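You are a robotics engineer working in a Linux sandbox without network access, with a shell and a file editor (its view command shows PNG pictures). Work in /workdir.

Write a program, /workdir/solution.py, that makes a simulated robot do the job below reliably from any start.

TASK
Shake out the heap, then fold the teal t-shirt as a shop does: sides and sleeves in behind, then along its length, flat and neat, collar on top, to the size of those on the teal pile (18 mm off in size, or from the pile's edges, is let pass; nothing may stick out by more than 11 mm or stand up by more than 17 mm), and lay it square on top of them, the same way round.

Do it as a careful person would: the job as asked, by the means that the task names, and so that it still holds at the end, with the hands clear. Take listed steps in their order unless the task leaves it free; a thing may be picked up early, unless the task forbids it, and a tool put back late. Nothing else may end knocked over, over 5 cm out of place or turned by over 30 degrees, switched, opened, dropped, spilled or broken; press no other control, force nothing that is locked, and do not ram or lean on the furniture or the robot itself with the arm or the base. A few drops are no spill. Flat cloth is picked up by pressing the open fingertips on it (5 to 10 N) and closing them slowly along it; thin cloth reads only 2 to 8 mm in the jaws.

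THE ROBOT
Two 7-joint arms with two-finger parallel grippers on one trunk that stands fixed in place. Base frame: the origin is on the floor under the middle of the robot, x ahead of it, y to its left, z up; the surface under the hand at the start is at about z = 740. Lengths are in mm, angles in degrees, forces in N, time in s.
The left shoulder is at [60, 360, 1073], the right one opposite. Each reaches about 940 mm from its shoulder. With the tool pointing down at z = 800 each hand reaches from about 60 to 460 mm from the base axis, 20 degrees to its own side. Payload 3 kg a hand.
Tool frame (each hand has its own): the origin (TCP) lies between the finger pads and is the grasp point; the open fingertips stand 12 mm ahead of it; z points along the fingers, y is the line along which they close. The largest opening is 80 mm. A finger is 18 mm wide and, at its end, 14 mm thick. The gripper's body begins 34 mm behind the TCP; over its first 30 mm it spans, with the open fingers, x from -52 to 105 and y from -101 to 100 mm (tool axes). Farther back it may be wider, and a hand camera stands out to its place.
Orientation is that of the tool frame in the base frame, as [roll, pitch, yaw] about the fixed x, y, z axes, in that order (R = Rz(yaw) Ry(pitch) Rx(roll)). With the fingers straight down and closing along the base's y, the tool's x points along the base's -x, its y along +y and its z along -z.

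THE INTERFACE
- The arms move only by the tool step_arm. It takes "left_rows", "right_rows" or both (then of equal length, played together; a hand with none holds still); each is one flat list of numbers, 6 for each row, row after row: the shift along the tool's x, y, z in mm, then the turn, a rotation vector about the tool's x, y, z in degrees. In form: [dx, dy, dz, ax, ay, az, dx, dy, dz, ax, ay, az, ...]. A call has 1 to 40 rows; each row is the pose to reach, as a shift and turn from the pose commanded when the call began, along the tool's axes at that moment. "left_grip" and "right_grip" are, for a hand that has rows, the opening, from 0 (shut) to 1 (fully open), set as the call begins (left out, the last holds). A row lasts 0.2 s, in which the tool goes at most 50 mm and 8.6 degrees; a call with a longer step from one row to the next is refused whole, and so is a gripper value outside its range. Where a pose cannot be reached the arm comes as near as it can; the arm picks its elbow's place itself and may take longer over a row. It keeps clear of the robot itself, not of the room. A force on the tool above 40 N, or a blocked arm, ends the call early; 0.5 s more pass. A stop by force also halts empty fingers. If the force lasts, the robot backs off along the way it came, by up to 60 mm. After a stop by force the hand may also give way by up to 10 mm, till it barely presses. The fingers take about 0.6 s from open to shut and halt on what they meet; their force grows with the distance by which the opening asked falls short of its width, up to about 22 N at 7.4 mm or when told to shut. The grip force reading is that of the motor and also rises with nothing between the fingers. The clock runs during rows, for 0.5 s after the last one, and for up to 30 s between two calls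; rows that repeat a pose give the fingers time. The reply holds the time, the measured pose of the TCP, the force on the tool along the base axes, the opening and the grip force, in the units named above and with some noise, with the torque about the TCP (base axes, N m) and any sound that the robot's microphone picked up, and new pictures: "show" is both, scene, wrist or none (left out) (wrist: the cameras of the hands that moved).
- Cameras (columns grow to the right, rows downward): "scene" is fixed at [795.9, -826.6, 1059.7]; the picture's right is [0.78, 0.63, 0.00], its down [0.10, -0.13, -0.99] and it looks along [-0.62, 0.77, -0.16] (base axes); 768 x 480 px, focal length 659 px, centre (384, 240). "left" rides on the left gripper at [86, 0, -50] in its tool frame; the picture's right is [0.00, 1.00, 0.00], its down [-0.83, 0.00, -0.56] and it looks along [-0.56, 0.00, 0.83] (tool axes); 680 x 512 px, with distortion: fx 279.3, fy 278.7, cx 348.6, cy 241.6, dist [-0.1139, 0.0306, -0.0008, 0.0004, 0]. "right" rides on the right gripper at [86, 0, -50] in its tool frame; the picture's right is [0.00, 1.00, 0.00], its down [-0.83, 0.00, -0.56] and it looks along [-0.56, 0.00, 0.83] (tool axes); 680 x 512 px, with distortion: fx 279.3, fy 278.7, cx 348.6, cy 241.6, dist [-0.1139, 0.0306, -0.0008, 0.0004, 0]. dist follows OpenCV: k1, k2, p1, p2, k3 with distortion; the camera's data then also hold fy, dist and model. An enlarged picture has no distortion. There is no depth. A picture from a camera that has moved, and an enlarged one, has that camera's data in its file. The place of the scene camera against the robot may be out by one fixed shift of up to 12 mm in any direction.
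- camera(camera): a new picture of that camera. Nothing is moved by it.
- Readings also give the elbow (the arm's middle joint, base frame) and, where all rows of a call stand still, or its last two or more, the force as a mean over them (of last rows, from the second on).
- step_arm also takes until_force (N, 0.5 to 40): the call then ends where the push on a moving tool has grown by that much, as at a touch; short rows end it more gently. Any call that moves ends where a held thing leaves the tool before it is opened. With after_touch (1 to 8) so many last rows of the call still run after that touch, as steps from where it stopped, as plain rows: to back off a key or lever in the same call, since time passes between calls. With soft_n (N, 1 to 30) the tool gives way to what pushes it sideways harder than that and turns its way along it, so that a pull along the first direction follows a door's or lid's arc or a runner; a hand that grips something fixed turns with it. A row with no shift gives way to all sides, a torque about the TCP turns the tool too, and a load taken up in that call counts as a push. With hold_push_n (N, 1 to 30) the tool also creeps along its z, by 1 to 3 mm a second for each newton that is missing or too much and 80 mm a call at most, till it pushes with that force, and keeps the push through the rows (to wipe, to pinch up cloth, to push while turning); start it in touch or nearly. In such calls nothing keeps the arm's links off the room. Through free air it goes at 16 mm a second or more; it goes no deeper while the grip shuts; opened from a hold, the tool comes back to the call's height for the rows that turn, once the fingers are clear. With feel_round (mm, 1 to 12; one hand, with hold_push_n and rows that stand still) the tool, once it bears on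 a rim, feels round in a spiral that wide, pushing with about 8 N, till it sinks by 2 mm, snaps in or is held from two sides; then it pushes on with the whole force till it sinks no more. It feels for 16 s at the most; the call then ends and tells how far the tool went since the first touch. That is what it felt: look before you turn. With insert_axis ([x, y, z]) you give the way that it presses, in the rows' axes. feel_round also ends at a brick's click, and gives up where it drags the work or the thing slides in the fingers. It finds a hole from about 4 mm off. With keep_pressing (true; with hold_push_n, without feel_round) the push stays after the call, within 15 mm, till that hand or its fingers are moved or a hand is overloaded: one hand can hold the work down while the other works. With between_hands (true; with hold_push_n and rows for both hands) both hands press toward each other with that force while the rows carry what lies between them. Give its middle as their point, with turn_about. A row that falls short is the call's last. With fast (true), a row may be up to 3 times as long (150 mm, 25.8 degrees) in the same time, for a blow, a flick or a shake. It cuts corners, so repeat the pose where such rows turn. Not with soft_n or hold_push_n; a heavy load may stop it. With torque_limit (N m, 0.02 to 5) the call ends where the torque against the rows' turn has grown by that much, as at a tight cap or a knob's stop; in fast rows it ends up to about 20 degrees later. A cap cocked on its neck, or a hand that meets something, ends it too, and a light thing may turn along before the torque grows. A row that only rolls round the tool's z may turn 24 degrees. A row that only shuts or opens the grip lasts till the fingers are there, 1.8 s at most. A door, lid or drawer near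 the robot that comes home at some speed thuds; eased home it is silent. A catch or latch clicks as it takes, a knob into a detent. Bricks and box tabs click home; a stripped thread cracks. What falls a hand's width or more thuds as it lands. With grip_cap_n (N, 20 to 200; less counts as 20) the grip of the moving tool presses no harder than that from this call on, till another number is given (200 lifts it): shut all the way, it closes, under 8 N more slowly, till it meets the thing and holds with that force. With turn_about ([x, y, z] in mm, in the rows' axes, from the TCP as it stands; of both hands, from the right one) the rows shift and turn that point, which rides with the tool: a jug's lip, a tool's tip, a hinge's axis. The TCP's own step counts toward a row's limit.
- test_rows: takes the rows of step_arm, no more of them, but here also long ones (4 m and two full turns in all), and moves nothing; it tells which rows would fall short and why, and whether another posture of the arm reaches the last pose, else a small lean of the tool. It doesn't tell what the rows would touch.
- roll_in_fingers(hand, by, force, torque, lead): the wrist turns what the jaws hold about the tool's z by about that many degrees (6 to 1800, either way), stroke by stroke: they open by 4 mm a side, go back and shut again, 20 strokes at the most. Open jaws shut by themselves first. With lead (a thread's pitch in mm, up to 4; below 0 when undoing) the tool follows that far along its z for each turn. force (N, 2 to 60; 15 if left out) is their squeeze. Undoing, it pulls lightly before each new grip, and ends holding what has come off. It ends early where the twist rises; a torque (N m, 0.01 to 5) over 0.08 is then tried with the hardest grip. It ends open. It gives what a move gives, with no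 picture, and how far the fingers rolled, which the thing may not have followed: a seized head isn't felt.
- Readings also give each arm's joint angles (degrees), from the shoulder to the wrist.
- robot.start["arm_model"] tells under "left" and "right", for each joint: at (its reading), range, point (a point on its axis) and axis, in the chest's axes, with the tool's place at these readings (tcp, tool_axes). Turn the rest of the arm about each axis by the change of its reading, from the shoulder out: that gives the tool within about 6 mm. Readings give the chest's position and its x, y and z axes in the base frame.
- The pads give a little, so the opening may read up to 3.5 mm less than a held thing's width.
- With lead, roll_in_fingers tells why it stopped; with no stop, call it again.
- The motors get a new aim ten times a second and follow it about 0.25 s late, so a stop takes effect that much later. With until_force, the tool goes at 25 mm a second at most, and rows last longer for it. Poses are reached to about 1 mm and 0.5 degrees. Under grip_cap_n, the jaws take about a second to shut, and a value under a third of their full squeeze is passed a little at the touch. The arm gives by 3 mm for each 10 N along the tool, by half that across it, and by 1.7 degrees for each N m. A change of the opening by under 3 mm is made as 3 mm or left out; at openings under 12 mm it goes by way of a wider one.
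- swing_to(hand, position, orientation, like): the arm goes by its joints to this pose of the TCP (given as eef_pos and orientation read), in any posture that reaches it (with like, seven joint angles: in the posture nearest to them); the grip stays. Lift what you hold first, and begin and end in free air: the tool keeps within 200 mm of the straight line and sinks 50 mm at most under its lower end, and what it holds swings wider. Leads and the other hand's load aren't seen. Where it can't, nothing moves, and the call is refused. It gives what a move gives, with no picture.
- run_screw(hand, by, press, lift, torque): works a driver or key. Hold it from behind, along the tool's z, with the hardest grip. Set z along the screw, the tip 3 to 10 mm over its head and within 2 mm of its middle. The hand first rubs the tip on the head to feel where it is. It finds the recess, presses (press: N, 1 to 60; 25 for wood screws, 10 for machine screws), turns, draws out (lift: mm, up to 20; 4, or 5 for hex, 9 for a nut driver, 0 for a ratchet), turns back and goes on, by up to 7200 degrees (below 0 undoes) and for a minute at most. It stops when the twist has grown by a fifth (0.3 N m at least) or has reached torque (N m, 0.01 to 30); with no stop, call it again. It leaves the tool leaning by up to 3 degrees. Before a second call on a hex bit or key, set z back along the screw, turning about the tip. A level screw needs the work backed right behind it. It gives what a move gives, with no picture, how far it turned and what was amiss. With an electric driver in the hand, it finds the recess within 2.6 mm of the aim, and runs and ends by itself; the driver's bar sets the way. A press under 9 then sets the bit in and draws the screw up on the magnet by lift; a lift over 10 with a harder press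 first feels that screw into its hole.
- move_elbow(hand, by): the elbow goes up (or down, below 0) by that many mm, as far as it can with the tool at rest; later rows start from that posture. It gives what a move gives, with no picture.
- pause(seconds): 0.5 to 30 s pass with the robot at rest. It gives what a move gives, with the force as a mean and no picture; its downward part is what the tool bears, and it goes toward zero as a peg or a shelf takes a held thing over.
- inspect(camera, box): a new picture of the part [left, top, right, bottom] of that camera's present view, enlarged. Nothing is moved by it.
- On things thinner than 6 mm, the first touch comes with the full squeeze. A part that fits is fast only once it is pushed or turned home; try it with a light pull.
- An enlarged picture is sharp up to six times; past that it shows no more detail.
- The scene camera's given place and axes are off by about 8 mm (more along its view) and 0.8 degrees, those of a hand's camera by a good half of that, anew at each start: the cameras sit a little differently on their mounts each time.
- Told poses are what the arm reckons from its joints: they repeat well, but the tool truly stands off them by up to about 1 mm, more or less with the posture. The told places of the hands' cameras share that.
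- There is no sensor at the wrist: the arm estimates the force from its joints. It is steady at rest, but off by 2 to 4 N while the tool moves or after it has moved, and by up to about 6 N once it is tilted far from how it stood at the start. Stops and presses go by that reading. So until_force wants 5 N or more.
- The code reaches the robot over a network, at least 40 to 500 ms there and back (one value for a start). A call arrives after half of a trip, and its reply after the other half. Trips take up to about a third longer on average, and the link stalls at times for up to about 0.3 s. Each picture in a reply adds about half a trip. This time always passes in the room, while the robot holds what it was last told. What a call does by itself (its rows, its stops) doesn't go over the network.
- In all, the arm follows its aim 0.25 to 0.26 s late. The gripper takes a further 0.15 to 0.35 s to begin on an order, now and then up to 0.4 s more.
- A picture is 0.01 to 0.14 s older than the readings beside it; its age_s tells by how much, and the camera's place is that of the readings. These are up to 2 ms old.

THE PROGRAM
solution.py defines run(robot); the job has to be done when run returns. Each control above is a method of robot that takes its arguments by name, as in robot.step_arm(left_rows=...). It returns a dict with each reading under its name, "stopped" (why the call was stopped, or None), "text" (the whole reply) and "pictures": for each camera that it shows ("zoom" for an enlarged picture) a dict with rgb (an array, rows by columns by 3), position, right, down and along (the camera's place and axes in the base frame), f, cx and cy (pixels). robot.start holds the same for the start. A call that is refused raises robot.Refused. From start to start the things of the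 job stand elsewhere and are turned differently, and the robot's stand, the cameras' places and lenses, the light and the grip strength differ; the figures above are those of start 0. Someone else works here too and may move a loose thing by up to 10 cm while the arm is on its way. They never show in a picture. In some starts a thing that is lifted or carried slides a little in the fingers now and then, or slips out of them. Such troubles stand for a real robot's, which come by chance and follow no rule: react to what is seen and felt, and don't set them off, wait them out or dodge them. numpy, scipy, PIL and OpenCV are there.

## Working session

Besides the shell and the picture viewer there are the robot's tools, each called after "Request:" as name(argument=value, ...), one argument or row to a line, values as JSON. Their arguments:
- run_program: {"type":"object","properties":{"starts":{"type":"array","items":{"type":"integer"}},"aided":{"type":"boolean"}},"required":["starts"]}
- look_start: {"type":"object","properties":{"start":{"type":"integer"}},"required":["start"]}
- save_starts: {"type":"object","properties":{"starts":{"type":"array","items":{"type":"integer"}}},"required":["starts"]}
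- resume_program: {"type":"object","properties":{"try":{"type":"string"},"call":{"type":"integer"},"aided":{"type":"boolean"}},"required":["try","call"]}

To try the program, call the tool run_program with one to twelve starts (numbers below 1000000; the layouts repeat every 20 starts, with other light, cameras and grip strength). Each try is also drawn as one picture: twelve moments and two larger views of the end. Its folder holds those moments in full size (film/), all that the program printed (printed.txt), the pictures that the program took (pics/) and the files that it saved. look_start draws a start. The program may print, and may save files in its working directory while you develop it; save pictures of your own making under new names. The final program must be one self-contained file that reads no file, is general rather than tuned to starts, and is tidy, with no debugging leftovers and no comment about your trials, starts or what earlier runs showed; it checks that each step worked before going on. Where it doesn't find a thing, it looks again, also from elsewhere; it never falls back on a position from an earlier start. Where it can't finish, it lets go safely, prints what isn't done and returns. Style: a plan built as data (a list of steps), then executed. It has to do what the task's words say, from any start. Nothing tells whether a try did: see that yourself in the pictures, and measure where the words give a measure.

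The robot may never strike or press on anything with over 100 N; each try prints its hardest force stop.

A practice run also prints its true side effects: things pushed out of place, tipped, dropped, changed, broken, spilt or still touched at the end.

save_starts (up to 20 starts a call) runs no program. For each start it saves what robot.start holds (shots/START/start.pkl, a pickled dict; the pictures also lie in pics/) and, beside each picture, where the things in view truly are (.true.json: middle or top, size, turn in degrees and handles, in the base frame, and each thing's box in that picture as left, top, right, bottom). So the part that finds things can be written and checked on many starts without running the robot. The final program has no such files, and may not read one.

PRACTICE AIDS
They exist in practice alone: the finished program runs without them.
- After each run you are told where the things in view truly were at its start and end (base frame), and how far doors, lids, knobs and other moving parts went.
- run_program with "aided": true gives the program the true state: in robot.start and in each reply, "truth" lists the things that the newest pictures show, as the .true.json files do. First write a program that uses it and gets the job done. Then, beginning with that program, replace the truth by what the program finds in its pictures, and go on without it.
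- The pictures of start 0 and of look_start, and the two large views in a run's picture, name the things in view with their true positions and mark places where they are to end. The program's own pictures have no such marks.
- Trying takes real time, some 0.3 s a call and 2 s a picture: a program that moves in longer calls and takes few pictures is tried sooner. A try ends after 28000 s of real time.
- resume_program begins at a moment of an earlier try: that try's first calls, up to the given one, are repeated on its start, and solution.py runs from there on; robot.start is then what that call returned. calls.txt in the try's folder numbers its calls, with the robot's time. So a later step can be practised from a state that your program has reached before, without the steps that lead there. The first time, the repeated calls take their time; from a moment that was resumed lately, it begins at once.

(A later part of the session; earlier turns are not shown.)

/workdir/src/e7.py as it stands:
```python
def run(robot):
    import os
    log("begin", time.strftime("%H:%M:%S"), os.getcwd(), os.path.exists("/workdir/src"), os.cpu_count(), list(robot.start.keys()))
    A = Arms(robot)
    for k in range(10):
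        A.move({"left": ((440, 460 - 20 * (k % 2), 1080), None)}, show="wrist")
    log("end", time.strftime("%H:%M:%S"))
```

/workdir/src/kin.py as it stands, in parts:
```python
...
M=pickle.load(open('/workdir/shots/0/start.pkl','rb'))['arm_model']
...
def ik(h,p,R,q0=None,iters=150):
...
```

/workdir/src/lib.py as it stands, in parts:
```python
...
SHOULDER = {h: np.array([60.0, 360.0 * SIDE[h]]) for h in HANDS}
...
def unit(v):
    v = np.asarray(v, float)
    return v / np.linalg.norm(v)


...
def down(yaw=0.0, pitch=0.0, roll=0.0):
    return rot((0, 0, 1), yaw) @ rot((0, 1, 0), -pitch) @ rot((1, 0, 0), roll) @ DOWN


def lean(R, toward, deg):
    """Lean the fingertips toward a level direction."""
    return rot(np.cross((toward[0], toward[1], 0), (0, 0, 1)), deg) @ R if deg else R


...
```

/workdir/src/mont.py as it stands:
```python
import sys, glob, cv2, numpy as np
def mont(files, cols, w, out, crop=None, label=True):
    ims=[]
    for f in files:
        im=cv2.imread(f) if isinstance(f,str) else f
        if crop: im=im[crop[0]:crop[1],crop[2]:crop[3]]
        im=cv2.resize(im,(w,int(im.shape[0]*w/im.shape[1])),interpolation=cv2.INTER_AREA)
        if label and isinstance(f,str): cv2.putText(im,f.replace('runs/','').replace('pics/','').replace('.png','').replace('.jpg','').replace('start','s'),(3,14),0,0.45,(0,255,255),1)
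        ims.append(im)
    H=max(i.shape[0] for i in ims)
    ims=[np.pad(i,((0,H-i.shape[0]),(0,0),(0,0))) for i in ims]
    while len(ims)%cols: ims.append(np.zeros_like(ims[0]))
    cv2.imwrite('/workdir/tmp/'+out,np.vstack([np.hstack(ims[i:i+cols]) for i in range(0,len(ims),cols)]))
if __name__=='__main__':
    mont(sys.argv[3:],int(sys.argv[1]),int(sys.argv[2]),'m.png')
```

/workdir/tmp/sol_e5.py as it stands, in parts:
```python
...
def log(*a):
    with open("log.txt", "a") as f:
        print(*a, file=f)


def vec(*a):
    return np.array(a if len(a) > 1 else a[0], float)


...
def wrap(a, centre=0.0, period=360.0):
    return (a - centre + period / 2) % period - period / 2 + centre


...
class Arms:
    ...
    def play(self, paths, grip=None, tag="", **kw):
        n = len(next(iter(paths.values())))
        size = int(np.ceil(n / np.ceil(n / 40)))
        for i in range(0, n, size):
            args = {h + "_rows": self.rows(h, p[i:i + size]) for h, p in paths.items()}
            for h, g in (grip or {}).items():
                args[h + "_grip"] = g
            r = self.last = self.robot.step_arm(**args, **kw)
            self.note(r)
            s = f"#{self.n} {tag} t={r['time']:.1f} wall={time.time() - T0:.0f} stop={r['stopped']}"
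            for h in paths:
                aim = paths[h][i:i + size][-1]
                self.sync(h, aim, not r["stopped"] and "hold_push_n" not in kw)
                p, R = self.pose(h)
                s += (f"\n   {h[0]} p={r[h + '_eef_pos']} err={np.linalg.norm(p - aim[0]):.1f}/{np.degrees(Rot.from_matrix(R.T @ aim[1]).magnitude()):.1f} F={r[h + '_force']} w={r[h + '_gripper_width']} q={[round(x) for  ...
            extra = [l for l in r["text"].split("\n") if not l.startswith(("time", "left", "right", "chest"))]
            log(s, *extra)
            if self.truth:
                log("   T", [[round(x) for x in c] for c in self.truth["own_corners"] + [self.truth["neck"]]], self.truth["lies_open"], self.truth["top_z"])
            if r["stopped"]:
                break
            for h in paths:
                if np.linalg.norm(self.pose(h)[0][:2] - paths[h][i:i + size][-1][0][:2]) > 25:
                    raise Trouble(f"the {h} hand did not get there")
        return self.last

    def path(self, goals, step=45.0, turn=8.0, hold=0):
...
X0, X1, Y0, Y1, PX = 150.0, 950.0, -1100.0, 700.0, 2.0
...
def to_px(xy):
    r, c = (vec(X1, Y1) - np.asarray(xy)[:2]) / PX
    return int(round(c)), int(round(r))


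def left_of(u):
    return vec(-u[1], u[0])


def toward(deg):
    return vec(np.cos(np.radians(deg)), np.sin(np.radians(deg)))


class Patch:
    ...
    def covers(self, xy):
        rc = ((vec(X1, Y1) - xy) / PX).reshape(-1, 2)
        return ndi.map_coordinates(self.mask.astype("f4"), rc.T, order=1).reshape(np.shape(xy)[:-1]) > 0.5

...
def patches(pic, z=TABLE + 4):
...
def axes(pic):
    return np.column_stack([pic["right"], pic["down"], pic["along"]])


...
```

View /workdir/tmp/m.png

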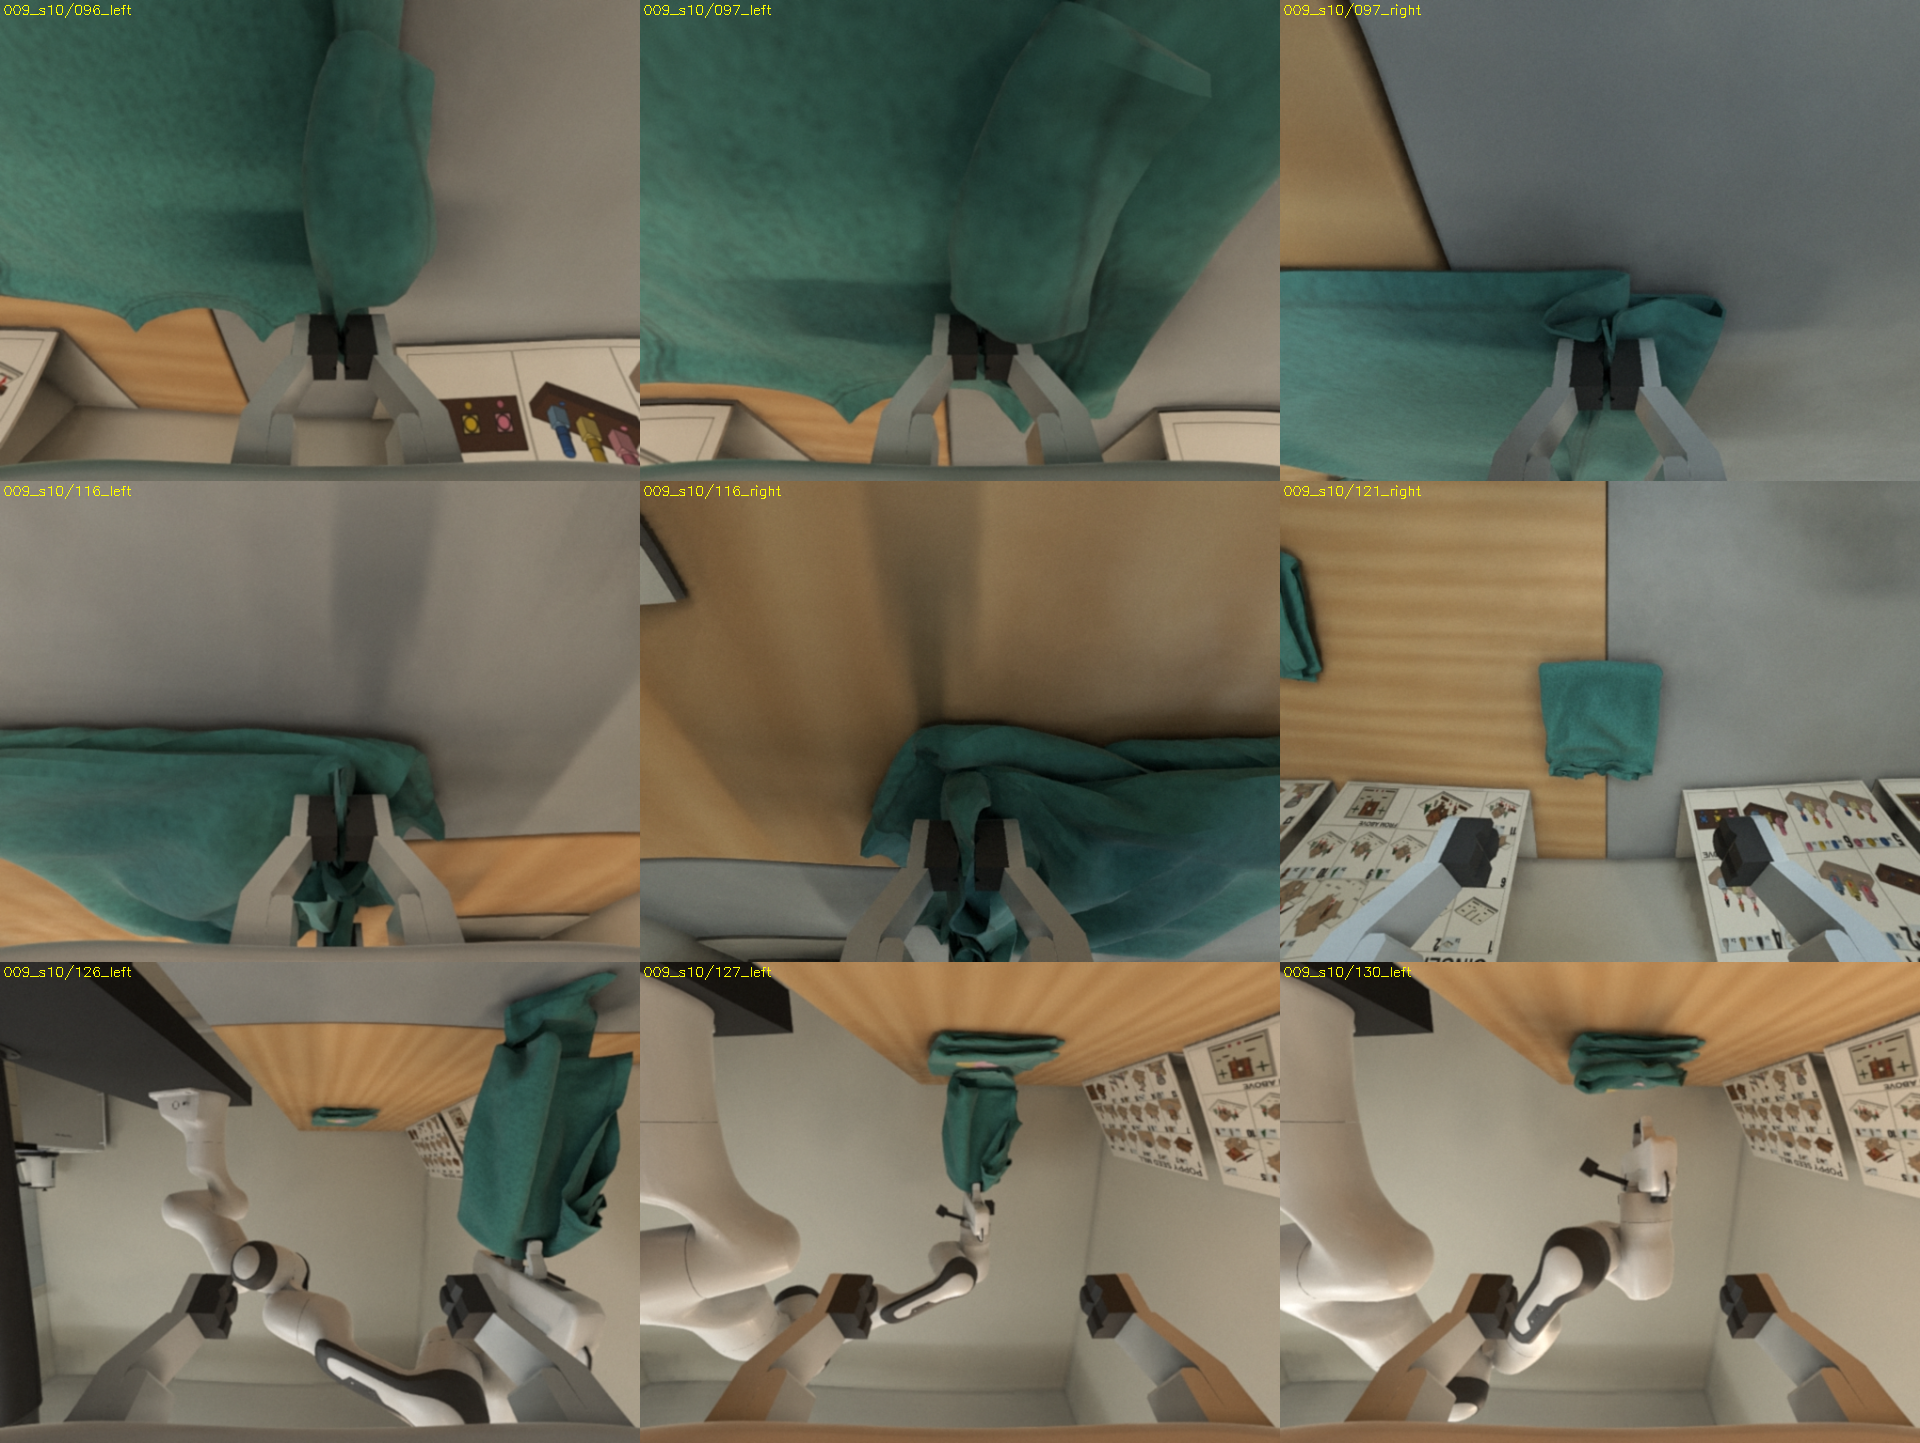

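```bash
cd /workdir; cat > src/fit.py <<'E'


# ---------------------------------------------------------------- the shirt's shape
# Half of a flat t-shirt's outline: (from the hem, from the middle line).
HALF = np.array([(0, 172), (293, 172), (270, 235), (383, 262), (444, 140), (470, 80), (488, 55), (479, 40), (474, 20), (473, 0)], float)
OUTLINE = np.vstack([HALF, HALF[-2::-1] * (1, -1)])
MARKS = {"hem": HALF[0], "cuff": HALF[2], "sleeve": HALF[3], "shoulder": HALF[4], "collar": HALF[6]}


def signed_distance(mask, cell):
    return cell * np.where(mask, 0.5 - ndi.distance_transform_edt(mask), ndi.distance_transform_edt(~mask) - 0.5)


FIELD = signed_distance(cv2.fillPoly(np.zeros((700, 700), "u1"), [np.int32(np.round((OUTLINE[:, ::-1] + (700, 450)) * 8))], 1, shift=4) > 0, 2.0)


def off_shirt(st):
    """How far points in the flat shirt's own axes lie outside its outline."""
    return ndi.map_coordinates(FIELD, np.moveaxis((st + (450, 700)) / 2, -1, 0), order=1, mode="nearest")


class Lay:
    """The flat shirt, folded once along a line (or not at all) and laid on the table.

    x: the heading and offset of the line on the shirt, then the heading and place of the line on the table."""

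    def __init__(self, x):
        self.x = x
        self.own = np.array([toward(x[0]), left_of(toward(x[0]))])
        self.own_origin = vec(270, 0) - x[1] * self.own[1]
        self.axes = np.array([toward(x[2]), left_of(toward(x[2]))])
        self.origin = vec(x[3:])

    def layers(self, xy):
        ab = (xy - self.origin) @ self.axes.T
        return [np.maximum(off_shirt(self.own_origin + (ab * (1, s)) @ self.own), -ab[..., 1]) for s in (1, -1)]

    def off(self, xy):
        return np.minimum(*self.layers(xy))

    def place(self, st):
        """Where points of the flat shirt lie, and whether they are on the part that is turned over."""
        ab = (st - self.own_origin) @ self.own.T
        turned = ab[..., 1] < 0
        return self.origin + np.stack([ab[..., 0], np.abs(ab[..., 1])], -1) @ self.axes, turned


def fit_lay(patch):
    """The lay that explains an outline best, with the share of area that both have in common."""
    k = np.arange(-360, 361, 12.0)
    grid = np.stack(np.meshgrid(k, k), -1).reshape(-1, 2)
    if not hasattr(fit_lay, "shapes"):
        fit_lay.shapes, fit_lay.lines = [], []
        for angle in range(0, 360, 6):
            for offset in range(0, 301, 15):
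                lay = Lay((angle, offset, 0, 0, 0))
                middle = (grid + (0, 300))[lay.off(grid + (0, 300)) < 0].mean(0)
                fit_lay.shapes.append(lay.off(grid + middle) < 0)
                fit_lay.lines.append((angle, offset, middle))
        fit_lay.shapes = np.array(fit_lay.shapes, "f4")
    turns = np.arange(0, 360, 4)
    seen = np.array([patch.covers(patch.middle + grid @ np.array([toward(a), left_of(toward(a))])) for a in turns], "f4")
    common = fit_lay.shapes @ seen.T
    share = common / (fit_lay.shapes.sum(1)[:, None] + seen.sum(1) - common)
    field = signed_distance(patch.mask, PX)
    rim = patch.rim[::4]
    dense = np.vstack([np.linspace(a, b, int(np.linalg.norm(a - b) / 12) + 1, endpoint=False) for a, b in zip(OUTLINE, np.roll(OUTLINE, -1, 0))])

    def misses(x):
        lay = Lay(x)
        outside = ndi.map_coordinates(field, ((vec(X1, Y1) - lay.place(dense)[0]) / PX).T, order=1, mode="nearest")
        return np.r_[lay.off(rim), np.maximum(outside, 0)]

    found, tried = [], []
    for i in np.argsort(-share.max(1))[:300]:
        angle, offset, middle = fit_lay.lines[i]
        turn = turns[share[i].argmax()]
        if len(tried) < 10 and all(max(abs(wrap(angle - a)), abs(offset - o) / 2.5, abs(wrap(turn - t))) > 20 for a, o, t in tried):
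            tried.append((angle, offset, turn))
            x = (angle, offset, turn, *(patch.middle - middle @ np.array([toward(turn), left_of(toward(turn))])))
            best = least_squares(misses, x, loss="soft_l1", f_scale=5, x_scale=(1, 4, 1, 4, 4), diff_step=None, max_nfev=25)
            found.append((best.cost, Lay(best.x)))
    found.sort(key=lambda f: f[0])
    lay = found[0][1]
    fine = patch.middle + grid
    model, real = lay.off(fine) < 0, patch.covers(fine)
    return lay, (model & real).sum() / (model | real).sum(), [round(f[0]) for f in found]
E
cat > src/offl.py <<'E'
import sys,glob,re,json,time; sys.path.insert(0,'/workdir/src')
src=''.join(open(f'/workdir/src/{n}.py').read() for n in ('lib','vis','cal','fit'))
exec(src)
from mont import mont
def load(f):
    global plan_view
    im=cv2.imread(f)[...,::-1].copy()
    plan_view=lambda p,z=0: im
    t=json.load(open(f.replace('raw','dbg').replace('.png','.json'))) if glob.glob(f.replace('raw','dbg').replace('.png','.json')) else None
    ps=[p for p in patches(None) if p.middle[1]>-480]
    return (ps[0] if ps else None),t
def tile(p,f,crop=(50,370,175,505)):
    im=p.image[...,::-1].copy()
    return im
def finish(im,f,extra=''):
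    im=im[50:370,175:505].copy()
    cv2.putText(im,re.sub(r'.*runs/(\d+)_start(\d+)/raw(.*).png',r'\1 s\2 \3',f),(3,16),0,0.55,(0,255,255),2)
    cv2.putText(im,extra,(3,312),0,0.55,(0,255,255),2)
    return im
E
cat > tmp/t_fit.py <<'E'
exec(open('/workdir/src/offl.py').read())
fs=sorted(glob.glob('runs/009_start*/raw*diag*.png'))+sorted(glob.glob('runs/009_start*/raw*_sleeves.png'))+sorted(glob.glob('runs/009_start*/raw*_hem.png'))[:6]
ims=[]
for f in fs:
    p,t=load(f); t0=time.time(); lay,iou,costs=fit_lay(p)
    im=tile(p,f)
    dense=np.vstack([np.linspace(a,b,30) for a,b in zip(OUTLINE,np.roll(OUTLINE,-1,0))])
    cv2.polylines(im,[np.array([to_px(q) for q in lay.place(dense)[0]])],True,(0,0,255),1)
    for name,col in (('hem',(255,0,0)),('sleeve',(0,255,255))):
        for s in (1,-1): cv2.circle(im,to_px(lay.place(MARKS[name]*(1,s))[0]),5,col,2)
    for q,s in zip(t['own_corners']+[t['neck']],'HHSSN'): cv2.putText(im,s,tuple(np.add(to_px(q),(-4,4))),0,0.45,(255,255,255),1)
    ims.append(finish(im,f,f'{iou:.2f} {costs[:3]}')); print(f,round(time.time()-t0,1),end='; ')
mont(ims,7,270,'m.png')
E
python3 tmp/t_fit.py | cut -c1-400
```

```text
runs/009_start0/raw04_diagonal.png 1.1; runs/009_start0/raw11_diagonal.png 0.2; runs/009_start1/raw05_diagonal.png 0.2; runs/009_start1/raw08_diagonal.png 0.2; runs/009_start1/raw12_diagonal.png 0.2; runs/009_start10/raw04_diagonal.png 0.2; runs/009_start11/raw05_diagonal.png 0.2; runs/009_start2/raw04_diagonal.png 0.2; runs/009_start2/raw10_diagonal.png 0.2; runs/009_start3/raw05_diagonal.png 0.2
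```

View /workdir/tmp/m.png

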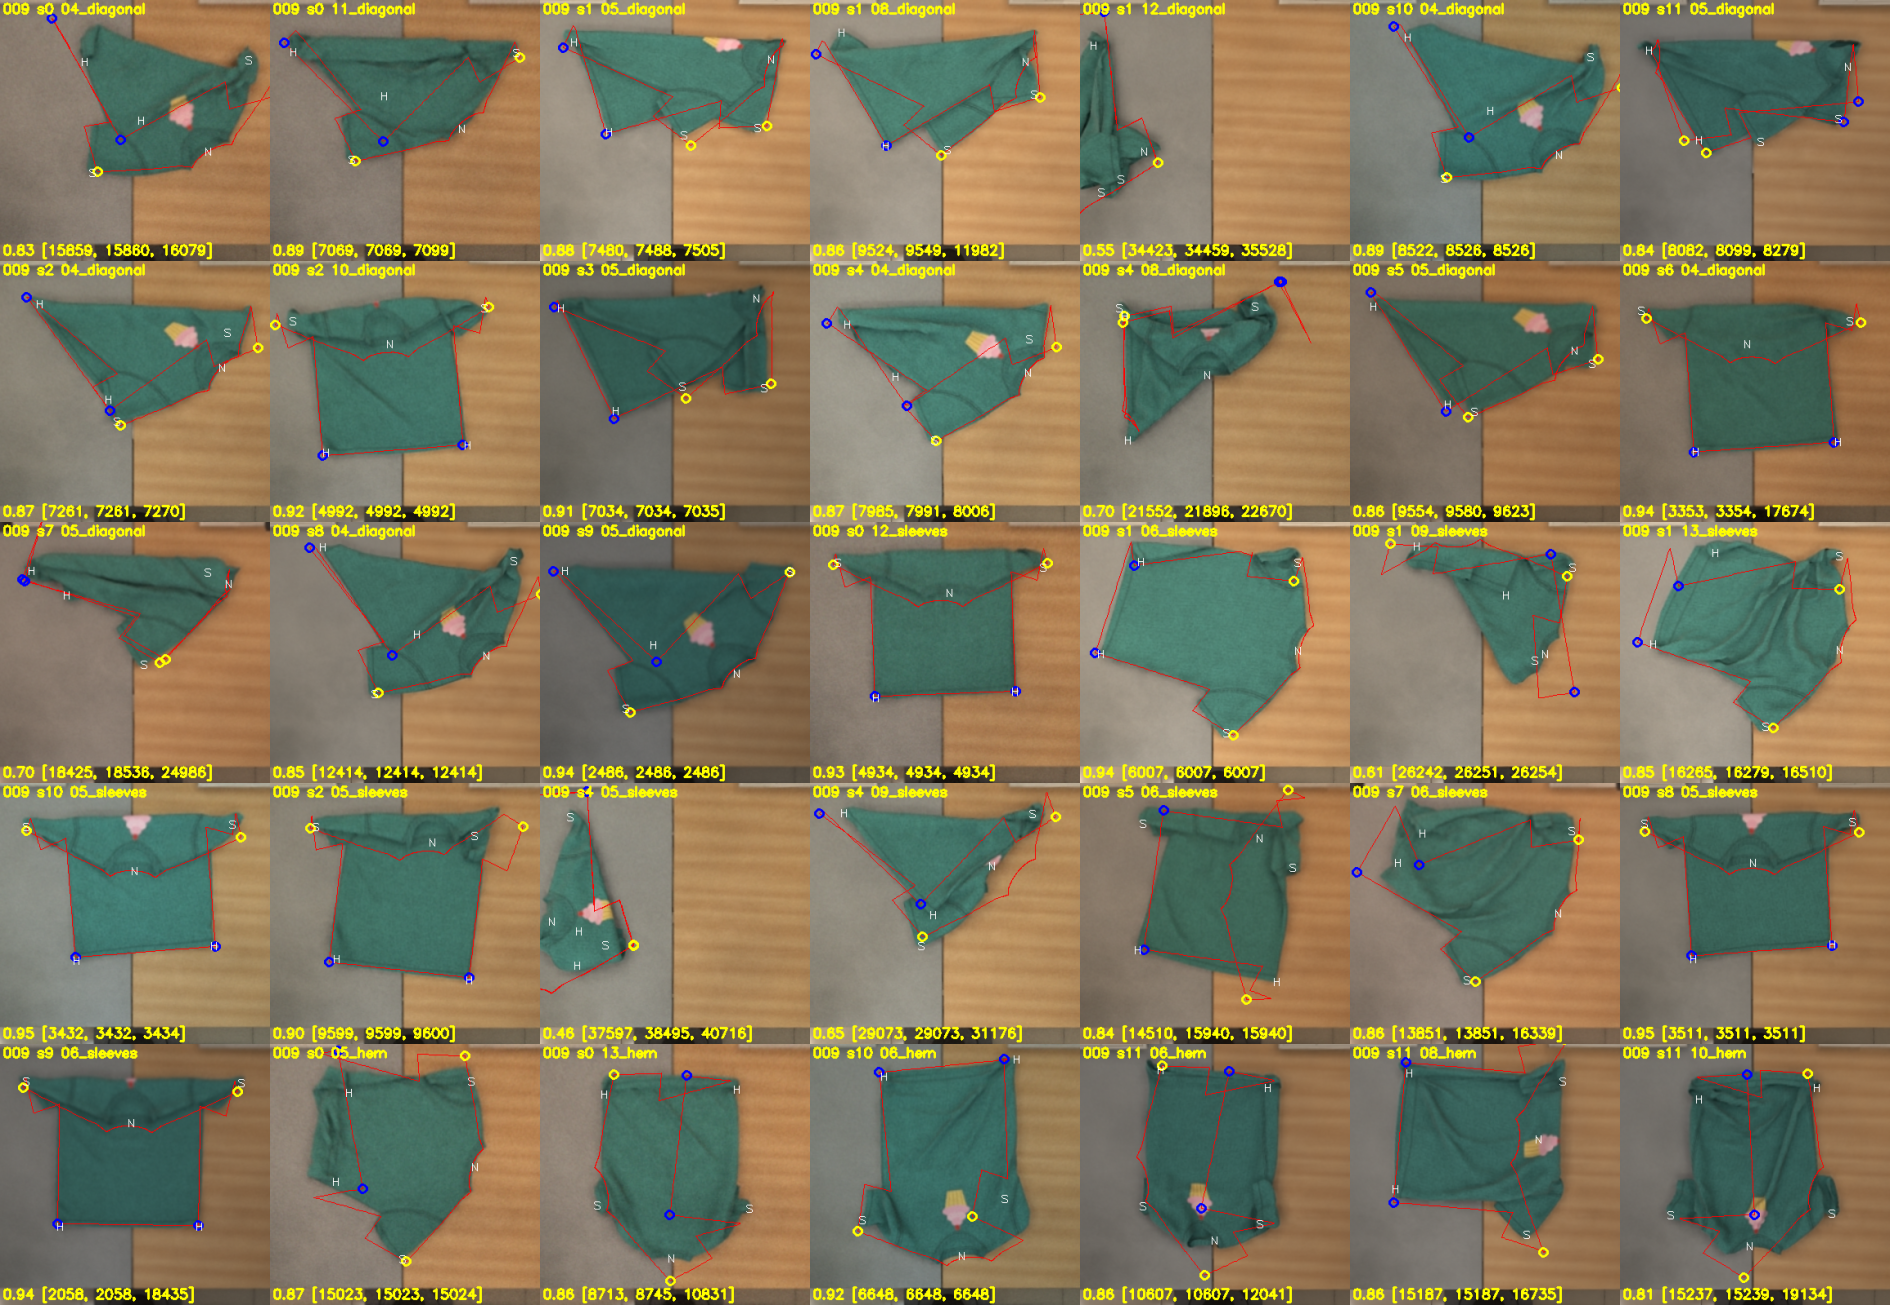

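```bash
cd /workdir; python3 - <<'E'
import re
s=open('src/fit.py').read()
s=s.replace('''def fit_lay(patch):''','''def fit_lay(patch, line=90):''')
s=s.replace("turns = np.arange(0, 360, 4)","turns = line + np.arange(-20, 21, 4)")
s=s.replace("np.maximum(outside, 0)]","weight * np.maximum(outside, 0)]")
s=s.replace("    def misses(x):\n        lay = Lay(x)","    weight = np.where(np.abs(dense[:, 1]) > 180, 0.25, 1.0)\n\n    def misses(x):\n        lay = Lay(x)")
s=s.replace("return np.r_[lay.off(rim),","off = lay.off(rim)\n        return np.r_[np.where(off > 0, off, 0.6 * off),")
open('src/fit.py','w').write(s)
E
sed -i 's/\[:6\]/[:40:3]/' tmp/t_fit.py; python3 tmp/t_fit.py >/dev/null
cat > tmp/t_reach.py <<'E'
import sys; sys.path.insert(0,'/workdir/src')
exec(open('/workdir/src/lib.py').read())
import kin
print(np.round(kin.M['left']['range']).tolist())
for r in (340,320,300,280,260,240,220):
    out=[]
    for ln in (0,10,20,30):
        p=vec(60+r*0.94,360-r*0.34,755); R=lean(down(0),unit(SHOULDER['left']-p[:2]),ln)
        q,e,a=kin.ik('left',p,R,[0,20,-20,150,0,20,-20]); out.append(f'{ln}: {e:.0f}/{a:.0f} q4={q[3]:.0f} q6={q[5]:.0f} q3={q[2]:.0f}')
    print(r,out)
for r in (780,800,820,840,860,880):
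    out=[]
    for ln in (0,10,20,30):
        p=vec(60+r*0.94,360-r*0.34,755); R=lean(down(0),-unit(SHOULDER['left']-p[:2]),ln)
        q,e,a=kin.ik('left',p,R,[-20,60,0,70,0,50,-20]); out.append(f'{ln}: {e:.0f}/{a:.0f} q4={q[3]:.0f}')
    print(r,out)
E
python3 tmp/t_reach.py
```

```text
[[-164.0, 164.0], [-99.0, 99.0], [-164.0, 164.0], [6.0, 174.0], [-164.0, 164.0], [-33.0, 179.0], [-209.0, 119.0]]
340 ['0: 0/0 q4=163 q6=-1 q3=1', '10: 0/0 q4=157 q6=15 q3=-6', '20: 0/0 q4=151 q6=30 q3=-7', '30: 0/0 q4=144 q6=44 q3=-9']
320 ['0: 0/0 q4=166 q6=-3 q3=3', '10: 0/0 q4=161 q6=13 q3=-5', '20: 0/0 q4=155 q6=28 q3=-7', '30: 0/0 q4=148 q6=42 q3=-9']
300 ['0: 0/0 q4=169 q6=-6 q3=6', '10: 0/0 q4=164 q6=11 q3=-5', '20: 0/0 q4=158 q6=26 q3=-7', '30: 0/0 q4=151 q6=40 q3=-9']
280 ['0: 0/0 q4=167 q6=-8 q3=22', '10: 0/0 q4=167 q6=9 q3=-4', '20: 0/0 q4=161 q6=24 q3=-7', '30: 0/0 q4=155 q6=38 q3=-9']
260 ['0: 0/0 q4=168 q6=-14 q3=37', '10: 0/0 q4=171 q6=7 q3=-2', '20: 0/0 q4=165 q6=22 q3=-7', '30: 0/0 q4=158 q6=36 q3=-9']
240 ['0: 0/0 q4=164 q6=6 q3=-17', '10: 0/0 q4=174 q6=4 q3=-0', '20: 0/0 q4=168 q6=20 q3=-7', '30: 0/0 q4=161 q6=34 q3=-9']
220 ['0: 0/0 q4=164 q6=4 q3=-12', '10: 0/0 q4=173 q6=6 q3=7', '20: 0/0 q4=171 q6=18 q3=-6', '30: 0/0 q4=165 q6=32 q3=-9']
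780 ['0: 0/0 q4=53', '10: 0/0 q4=70', '20: 0/0 q4=80', '30: 0/0 q4=86']
800 ['0: 1/0 q4=27', '10: 0/0 q4=60', '20: 0/0 q4=72', '30: 0/0 q4=79']
820 ['0: 16/2 q4=36', '10: 0/0 q4=46', '20: 0/0 q4=63', '30: 0/0 q4=72']
840 ['0: 29/4 q4=31', '10: 16/0 q4=10', '20: 0/0 q4=51', '30: 0/0 q4=63']
860 ['0: 51/7 q4=47', '10: 24/3 q4=37', '20: 4/0 q4=31', '30: 0/0 q4=51']
880 ['0: 58/9 q4=38', '10: 48/4 q4=45', '20: 20/2 q4=31', '30: 5/0 q4=33']
```

View /workdir/tmp/m.png

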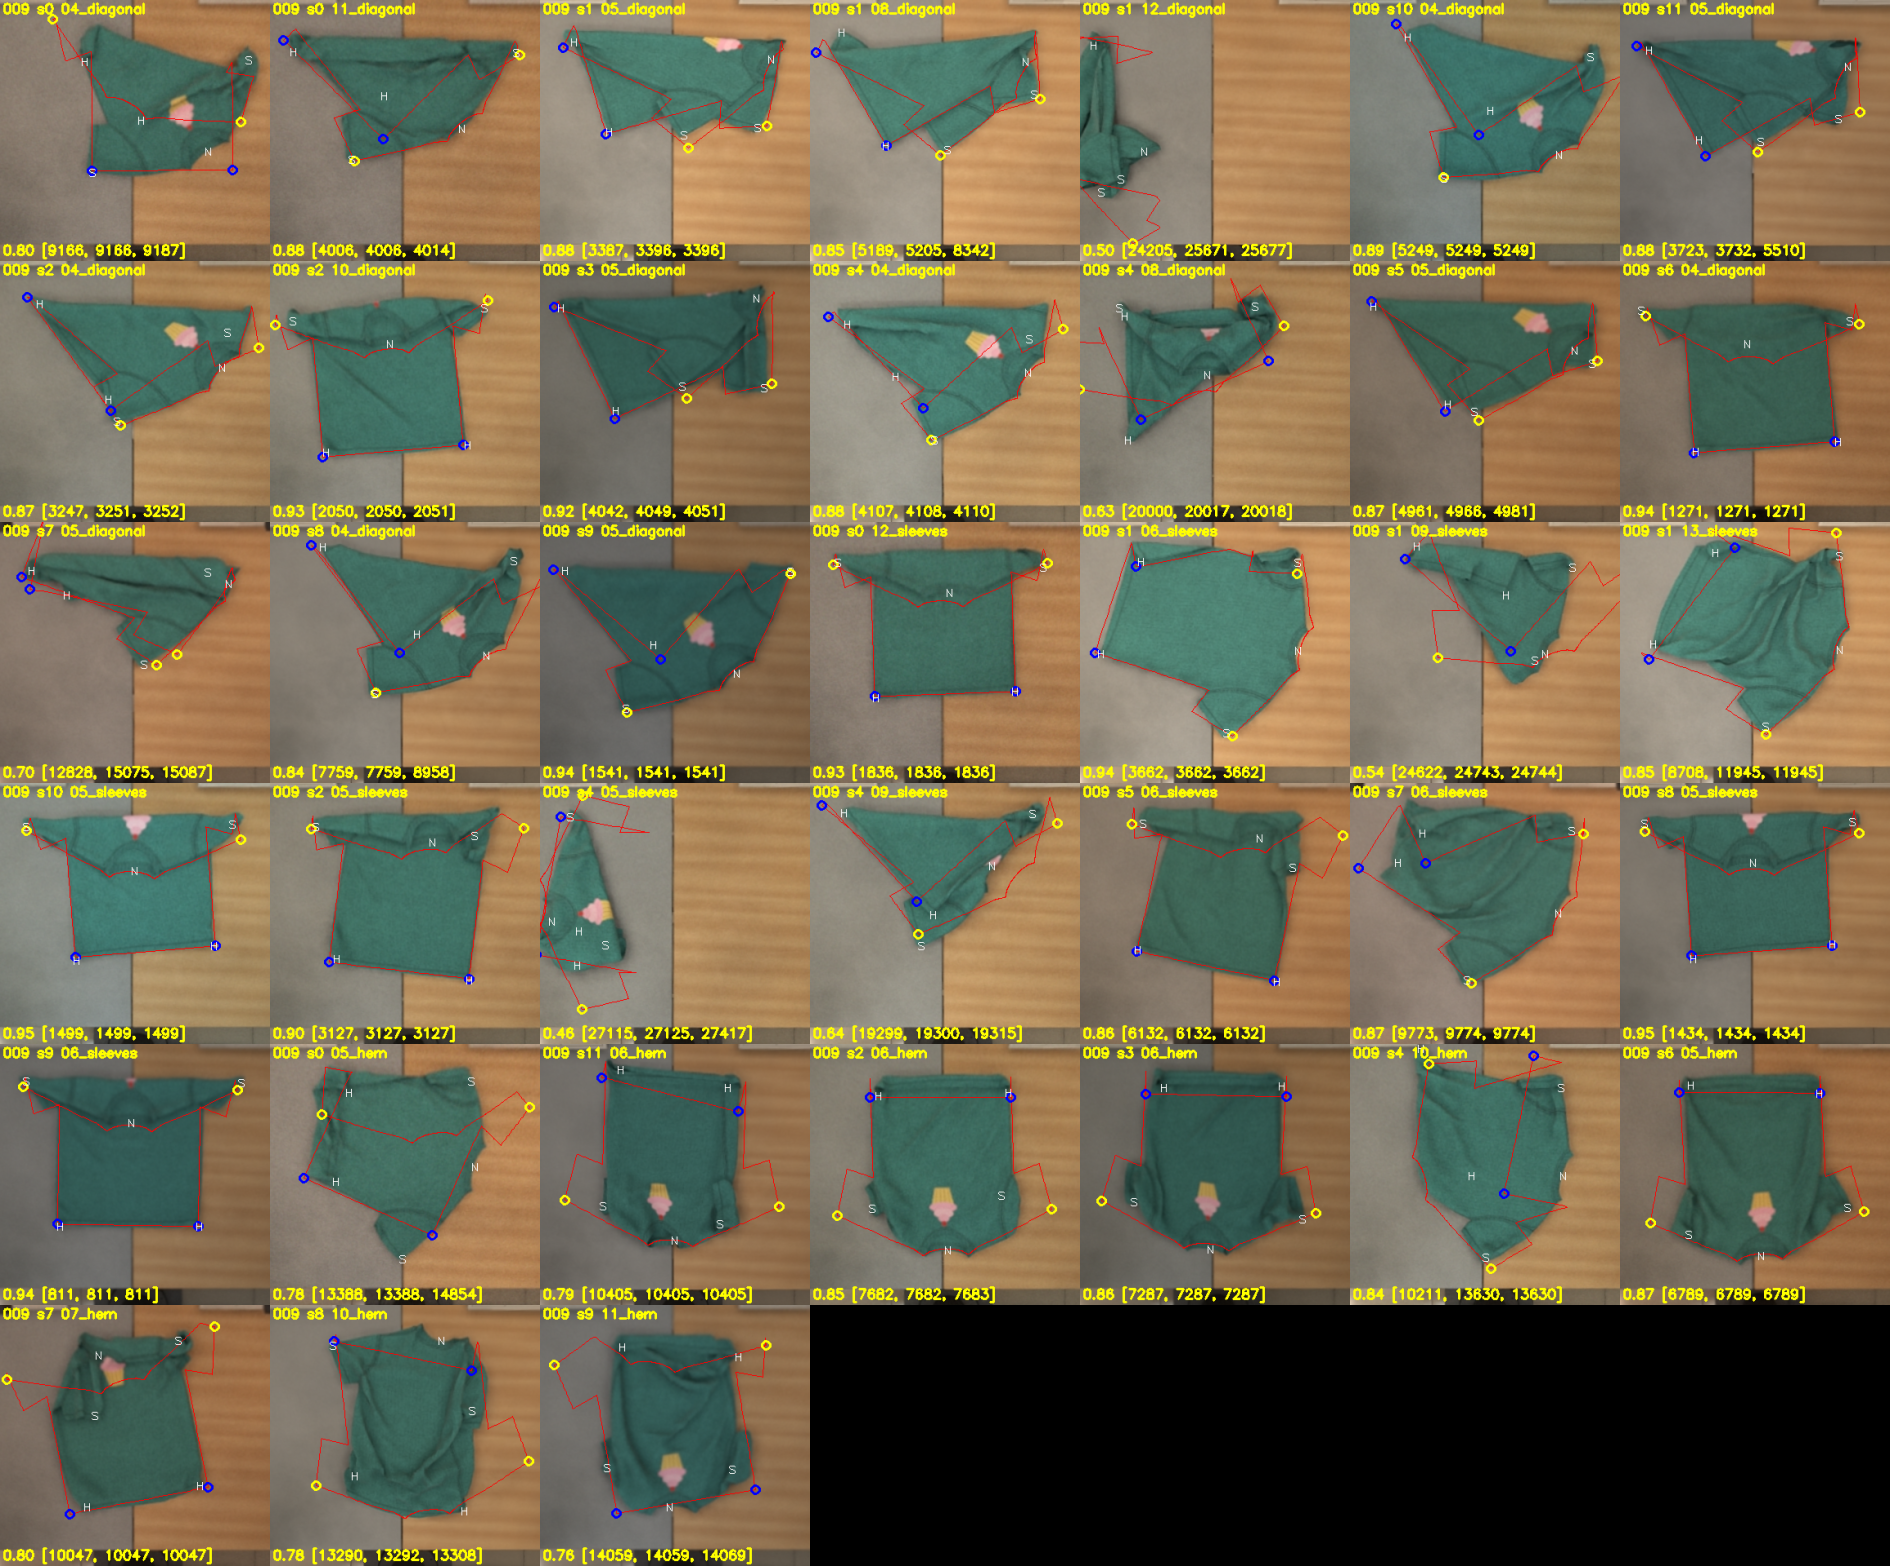

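```bash
cd /workdir; python3 - <<'E'
import sys,json,glob,re; sys.path.insert(0,'src')
import kin,numpy as np
print(np.round(kin.M['right']['range']).tolist())
for s in range(12):
    L=open(f'runs/009_start{s}/log.txt').read()
    m=re.search(r'pile \[(.*?)\] (\S+) (\S+) (\S+)',L)
    t=[json.load(open(f)) for f in sorted(glob.glob(f'shots/{s}/pics/*.true.json'))]
    b=[x for tt in t for x in (tt if isinstance(tt,list) else tt.get('things',[])) if 'folded' in x.get('name','')]
    z=[float(x) for x in re.findall(r'touch t=.*\n(?:   [lr] p=\[[^,]*, [^,]*, ([\d.]*)\])',L)]
    print(s,m.group(1),[round(float(x),1) for x in m.groups()[1:]],[{k:v for k,v in x.items() if k not in('name','box')} for x in b[:2]],min(z))
E
cat runs/007_start0/truth.json | head -c 1500; cat src/mock.py | head -80
```

```text
[[-164.0, 164.0], [-99.0, 99.0], [-164.0, 164.0], [6.0, 174.0], [-164.0, 164.0], [-33.0, 179.0], [-209.0, 119.0]]
0  475.10270266 -704.51346584 [-12.7, 225.1, 199.1] [{'centre': [474.0, -704.0, 771.0], 'size': [215.0, 244.0, 21.0], 'yaw': -102.0, 'tilt': 0, 'foot_top_z': [761.0, 781.0]}, {'centre': [484.0, -707.0, 750.0], 'size': [215.0, 244.0, 21.0], 'yaw': -105.0, 'tilt': 0, 'foot_top_z': [738.0, 762.0]}] 752.7
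1  455.88664913 -744.75703929 [-0.3, 226.6, 200.8] [{'centre': [455.0, -744.0, 771.0], 'size': [215.0, 244.0, 21.0], 'yaw': -90.0, 'tilt': 0, 'foot_top_z': [761.0, 781.0]}, {'centre': [464.0, -740.0, 750.0], 'size': [215.0, 244.0, 21.0], 'yaw': -92.0, 'tilt': 0, 'foot_top_z': [738.0, 762.0]}] 752.3
2  498.65835908 -617.68720739 [21.5, 226.3, 201.0] [{'centre': [498.0, -617.0, 771.0], 'size': [215.0, 244.0, 21.0], 'yaw': -68.0, 'tilt': 0, 'foot_top_z': [761.0, 781.0]}, {'centre': [506.0, -607.0, 750.0], 'size': [215.0, 244.0, 21.0], 'yaw': -70.0, 'tilt': 0, 'foot_top_z': [738.0, 762.0]}] 754.0
3  454.44216059 -731.73037736 [-25.8, 226.9, 200.5] [{'centre': [455.0, -730.0, 771.0], 'size': [215.0, 244.0, 21.0], 'yaw': -115.0, 'tilt': 0, 'foot_top_z': [761.0, 781.0]}, {'centre': [465.0, -725.0, 750.0], 'size': [215.0, 244.0, 21.0], 'yaw': -118.0, 'tilt': 0, 'foot_top_z': [738.0, 762.0]}] 752.2
4  530.60440773 -652.9432859  [17.2, 226.4, 200.5] [{'centre': [529.0, -652.0, 771.0], 'size': [215.0, 244.0, 21.0], 'yaw': -72.0, 'tilt': 0, 'foot_top_z': [761.0, 781.0]}, {'centre': [538.0, -639.0, 750.0], 'size': [215.0, 244.0, 21.0], 'yaw': -75.0, 'tilt': 0, 'foot_top_z': [738.0, 762.0]}] 751.9
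5  523.31389442 -676.23226495 [5.8, 224.9, 199.5] [{'centre': [523.0, -676.0, 771.0], 'size': [215.0, 244.0, 21.0], 'yaw': -83.0, 'tilt': 0, 'foot_top_z': [761.0, 781.0]}, {'centre': [535.0, -666.0, 750.0], 'size': [215.0, 244.0, 21.0], 'yaw': -86.0, 'tilt': 0, 'foot_top_z': [738.0, 762.0]}] 753.8
6  563.92492593 -667.10245216 [3.8, 225.7, 199.5] [{'centre': [564.0, -666.0, 771.0], 'size': [215.0, 244.0, 21.0], 'yaw': -86.0, 'tilt': 0, 'foot_top_z': [761.0, 781.0]}, {'centre': [575.0, -658.0, 750.0], 'size': [215.0, 244.0, 21.0], 'yaw': -88.0, 'tilt': 0, 'foot_top_z': [738.0, 762.0]}] 753.7
7  488.9648479  -643.60554966 [-0.4, 225.2, 199.2] [{'centre': [489.0, -641.0, 771.0], 'size': [215.0, 244.0, 21.0], 'yaw': -90.0, 'tilt': 0, 'foot_top_z': [761.0, 781.0]}, {'centre': [498.0, -637.0, 750.0], 'size': [215.0, 244.0, 21.0], 'yaw': -93.0, 'tilt': 0, 'foot_top_z': [738.0, 762.0]}] 754.2
8  520.7279437  -687.87858069 [-21.3, 225.4, 199.3] [{'centre': [520.0, -689.0, 771.0], 'size': [215.0, 244.0, 21.0], 'yaw': -111.0, 'tilt': 0, 'foot_top_z': [761.0, 781.0]}, {'centre': [530.0, -686.0, 750.0], 'size': [215.0, 244.0, 21.0], 'yaw': -113.0, 'tilt': 0, 'foot_top_z': [738.0, 762.0]}] 753.3
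9  461.38377195 -733.80705677 [-6.8, 226.2, 200.4] [] 754.0
10  481.44670225 -622.34058647 [-9.3, 226.5, 200.7] [{'centre': [480.0, -622.0, 771.0], 'size': [215.0, 244.0, 21.0], 'yaw': -99.0, 'tilt': 0, 'foot_top_z': [761.0, 781.0]}, {'centre': [489.0, -626.0, 750.0], 'size': [215.0, 244.0, 21.0], 'yaw': -101.0, 'tilt': 0, 'foot_top_z': [738.0, 762.0]}] 755.0
11  480.20442235 -678.49458153 [-18.8, 226.9, 200.5] [{'centre': [481.0, -679.0, 771.0], 'size': [215.0, 244.0, 21.0], 'yaw': -108.0, 'tilt': 0, 'foot_top_z': [761.0, 781.0]}, {'centre': [491.0, -678.0, 750.0], 'size': [215.0, 244.0, 21.0], 'yaw': -111.0, 'tilt': 0, 'foot_top_z': [738.0, 762.0]}] 754.3
[{"name": "teal t-shirt", "centre": [497.0, -275.0, 775.0], "corners": [[389.0, -207.0, 744.0], [469.0, -375.0, 746.0], [595.0, -340.0, 750.0], [535.0, -190.0, 750.0]], "top_z": 868.0, "own_corners": [[416.0, -270.0, 742.0], [492.0, -252.0, 741.0], [514.0, -373.0, 741.0], [436.0, -202.0, 743.0]], "lies_open": 0.17, "neck": [588.0, -328.0, 741.0]}, {"name": "folded teal t-shirt", "centre": [474.0, -704.0, 771.0], "size": [215.0, 244.0, 21.0], "yaw": -102.0, "tilt": 0, "foot_top_z": [761.0, 781.0]}, {"name": "folded teal t-shirt", "centre": [484.0, -707.0, 750.0], "size": [215.0, 244.0, 21.0], "yaw": -105.0, "tilt": 0, "foot_top_z": [738.0, 762.0]}]"""Dry run: checks row limits, reach and Python errors with a flat picture of the table."""
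import sys, os, pickle, runpy, json
sys.path.insert(0,'/workdir/src')
import numpy as np, cv2
from scipy.spatial.transform import Rotation as Rot
import kin
class Refused(Exception): pass
class Mock:
    Refused=Refused
    def __init__(s, textures, truth=None):
        s.start=pickle.load(open('/workdir/shots/0/start.pkl','rb'))
        s.start['truth']=json.load(open('/workdir/shots/0/pics/000_right.true.json'))['things']
        s.tex=textures; s.k=0; s.t=0; s.n=0
        s.P={h:np.array(s.start[h+'_eef_pos']) for h in('left','right')}
        s.R={h:Rot.from_euler('xyz',s.start[h+'_orientation'],degrees=True).as_matrix() for h in s.P}
        s.q={h:np.array(s.start[h+'_joint angles']) for h in s.P}
        s.w={h:80. for h in s.P}
    def reply(s,stopped=None):
        r={'stopped':stopped,'text':'','time':s.t,'pictures':{},'truth':s.start['truth']}
        for h in s.P:
            r.update({h+'_eef_pos':list(s.P[h].round(1)),h+'_orientation':list(Rot.from_matrix(s.R[h]).as_euler('xyz',degrees=True)),h+'_force':[0,0,0],h+'_gripper_width':s.w[h],h+'_grasp_force':20,h+'_joint angles':list(s.q[h])})
        return r
    def step_arm(s,fast=False,show=None,until_force=None,**kw):
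        s.n+=1; n=0; paths={}
        for h in s.P:
            rows=kw.get(h+'_rows')
            if rows is None:
                assert h+'_grip' not in kw,'grip without rows'
                continue
            rows=np.array(rows).reshape(-1,6); assert 1<=len(rows)<=40; assert n in(0,len(rows)); n=len(rows)
            if h+'_grip' in kw: assert 0<=kw[h+'_grip']<=1; s.w[h]=max(3.5,80*kw[h+'_grip'])
            paths[h]=[(s.P[h]+s.R[h]@r[:3],s.R[h]@Rot.from_rotvec(r[3:],degrees=True).as_matrix()) for r in rows]
        worst={}; close=1e9
        for i in range(n):
            for h in paths:
                p,R=paths[h][i]
                d=np.linalg.norm(p-s.P[h]); a=np.degrees(Rot.from_matrix(s.R[h].T@R).magnitude())
                assert d<=50*(3 if fast else 1)+.01 and a<=8.6*(3 if fast else 1),(s.n,h,i,d,a)
                q,e,ea=kin.ik(h,p,R,s.q[h]*[1,1,.9,1,.9,1,1],40)
                if e>2 or ea>1: worst[h]=max(worst.get(h,(0,)),(round(e),round(ea),i,list(p.round()),list(q.round())))
                s.P[h],s.R[h],s.q[h]=p,R,q
            close=min(close,s.gap())
        if worst: print('call',s.n,'unreachable',str(worst).replace('np.float64',''))
        if close<40: print('call',s.n,'arms close',round(close))
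        s.t+=0.2*n+0.8
        r=s.reply()
        if show in('wrist','both'):
            for h in paths: r['pictures'][h]=s.pic(h,False)
        return r
    def gap(s):
        S={}
        for h in s.P:
            P,T,pts,ax=kin.fk(h,s.q[h],True); b=[]
            for a,c,r in((pts[1],pts[3],75),(pts[3],pts[4],70),(pts[4],P-T[:,2]*210,60),(P-T[:,2]*210,P-T[:,2]*100,50)):
                b+=[(*(a+(c-a)*t),r) for t in np.linspace(0,1,5)]
            b+=[(*(P+T@[0,y,-65]),35) for y in(-70,-35,0,35,70)]+[(*(P+T@[90,0,-55]),22),(*P,15)]
            S[h]=np.array(b)
        a,b=S['left'],S['right']
        return (np.linalg.norm(a[:,None,:3]-b[None,:,:3],axis=2)-a[:,None,3]-b[None,:,3]).min()
    def pic(s,h,adv=True):
        p=dict(s.start['pictures'][h]); R=s.R[h]
        p.update(position=s.P[h]+R@[86,0,-50],right=R@[0,1,0],down=R@[-.826,0,-.5635],along=R@[-.5635,0,.826])
        u,v=np.meshgrid(np.arange(680.),np.arange(512.))
        K=np.array([[p['f'],0,p['cx']],[0,p['fy'],p['cy']],[0,0,1]])
        n=cv2.undistortPoints(np.stack([u,v],-1).reshape(-1,1,2),K,p['dist']).reshape(512,680,2)
        d=n[...,:1]*p['right']+n[...,1:]*p['down']+p['along']
        X=p['position']+d*((744-p['position'][2])/np.minimum(d[...,2:],-1e-3))
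        tex=s.tex[min(s.k,len(s.tex)-1)]; s.k+=adv
        p['rgb']=cv2.remap(tex,((700-X[...,1])/2).astype('f4'),((950-X[...,0])/2).astype('f4'),cv2.INTER_LINEAR,borderValue=(120,110,100))
        return p
    def camera(s,camera):
        s.n+=1; return {'pictures':{camera:s.pic(camera)},'truth':s.start['truth'],'stopped':None,'text':''}
    def inspect(s,camera,box): s.n+=1; return {'pictures':{'zoom':s.pic(camera,False)},'stopped':None,'text':''}
    def swing_to(s,hand,position,orientation,like=None):
        s.n+=1; s.q[hand]=kin.ik(hand,s.P[hand],s.R[hand],like)[0]; return s.reply()
    def pause(s,seconds): s.n+=1; s.t+=seconds; return s.reply()

def texture(name):
    rng=np.random.default_rng(0)
    im=np.clip(cv2.GaussianBlur(rng.normal(0,60,(400,900,1)),(0,0),2)[...,None]+[170,125,85],0,255).astype('u1')
```

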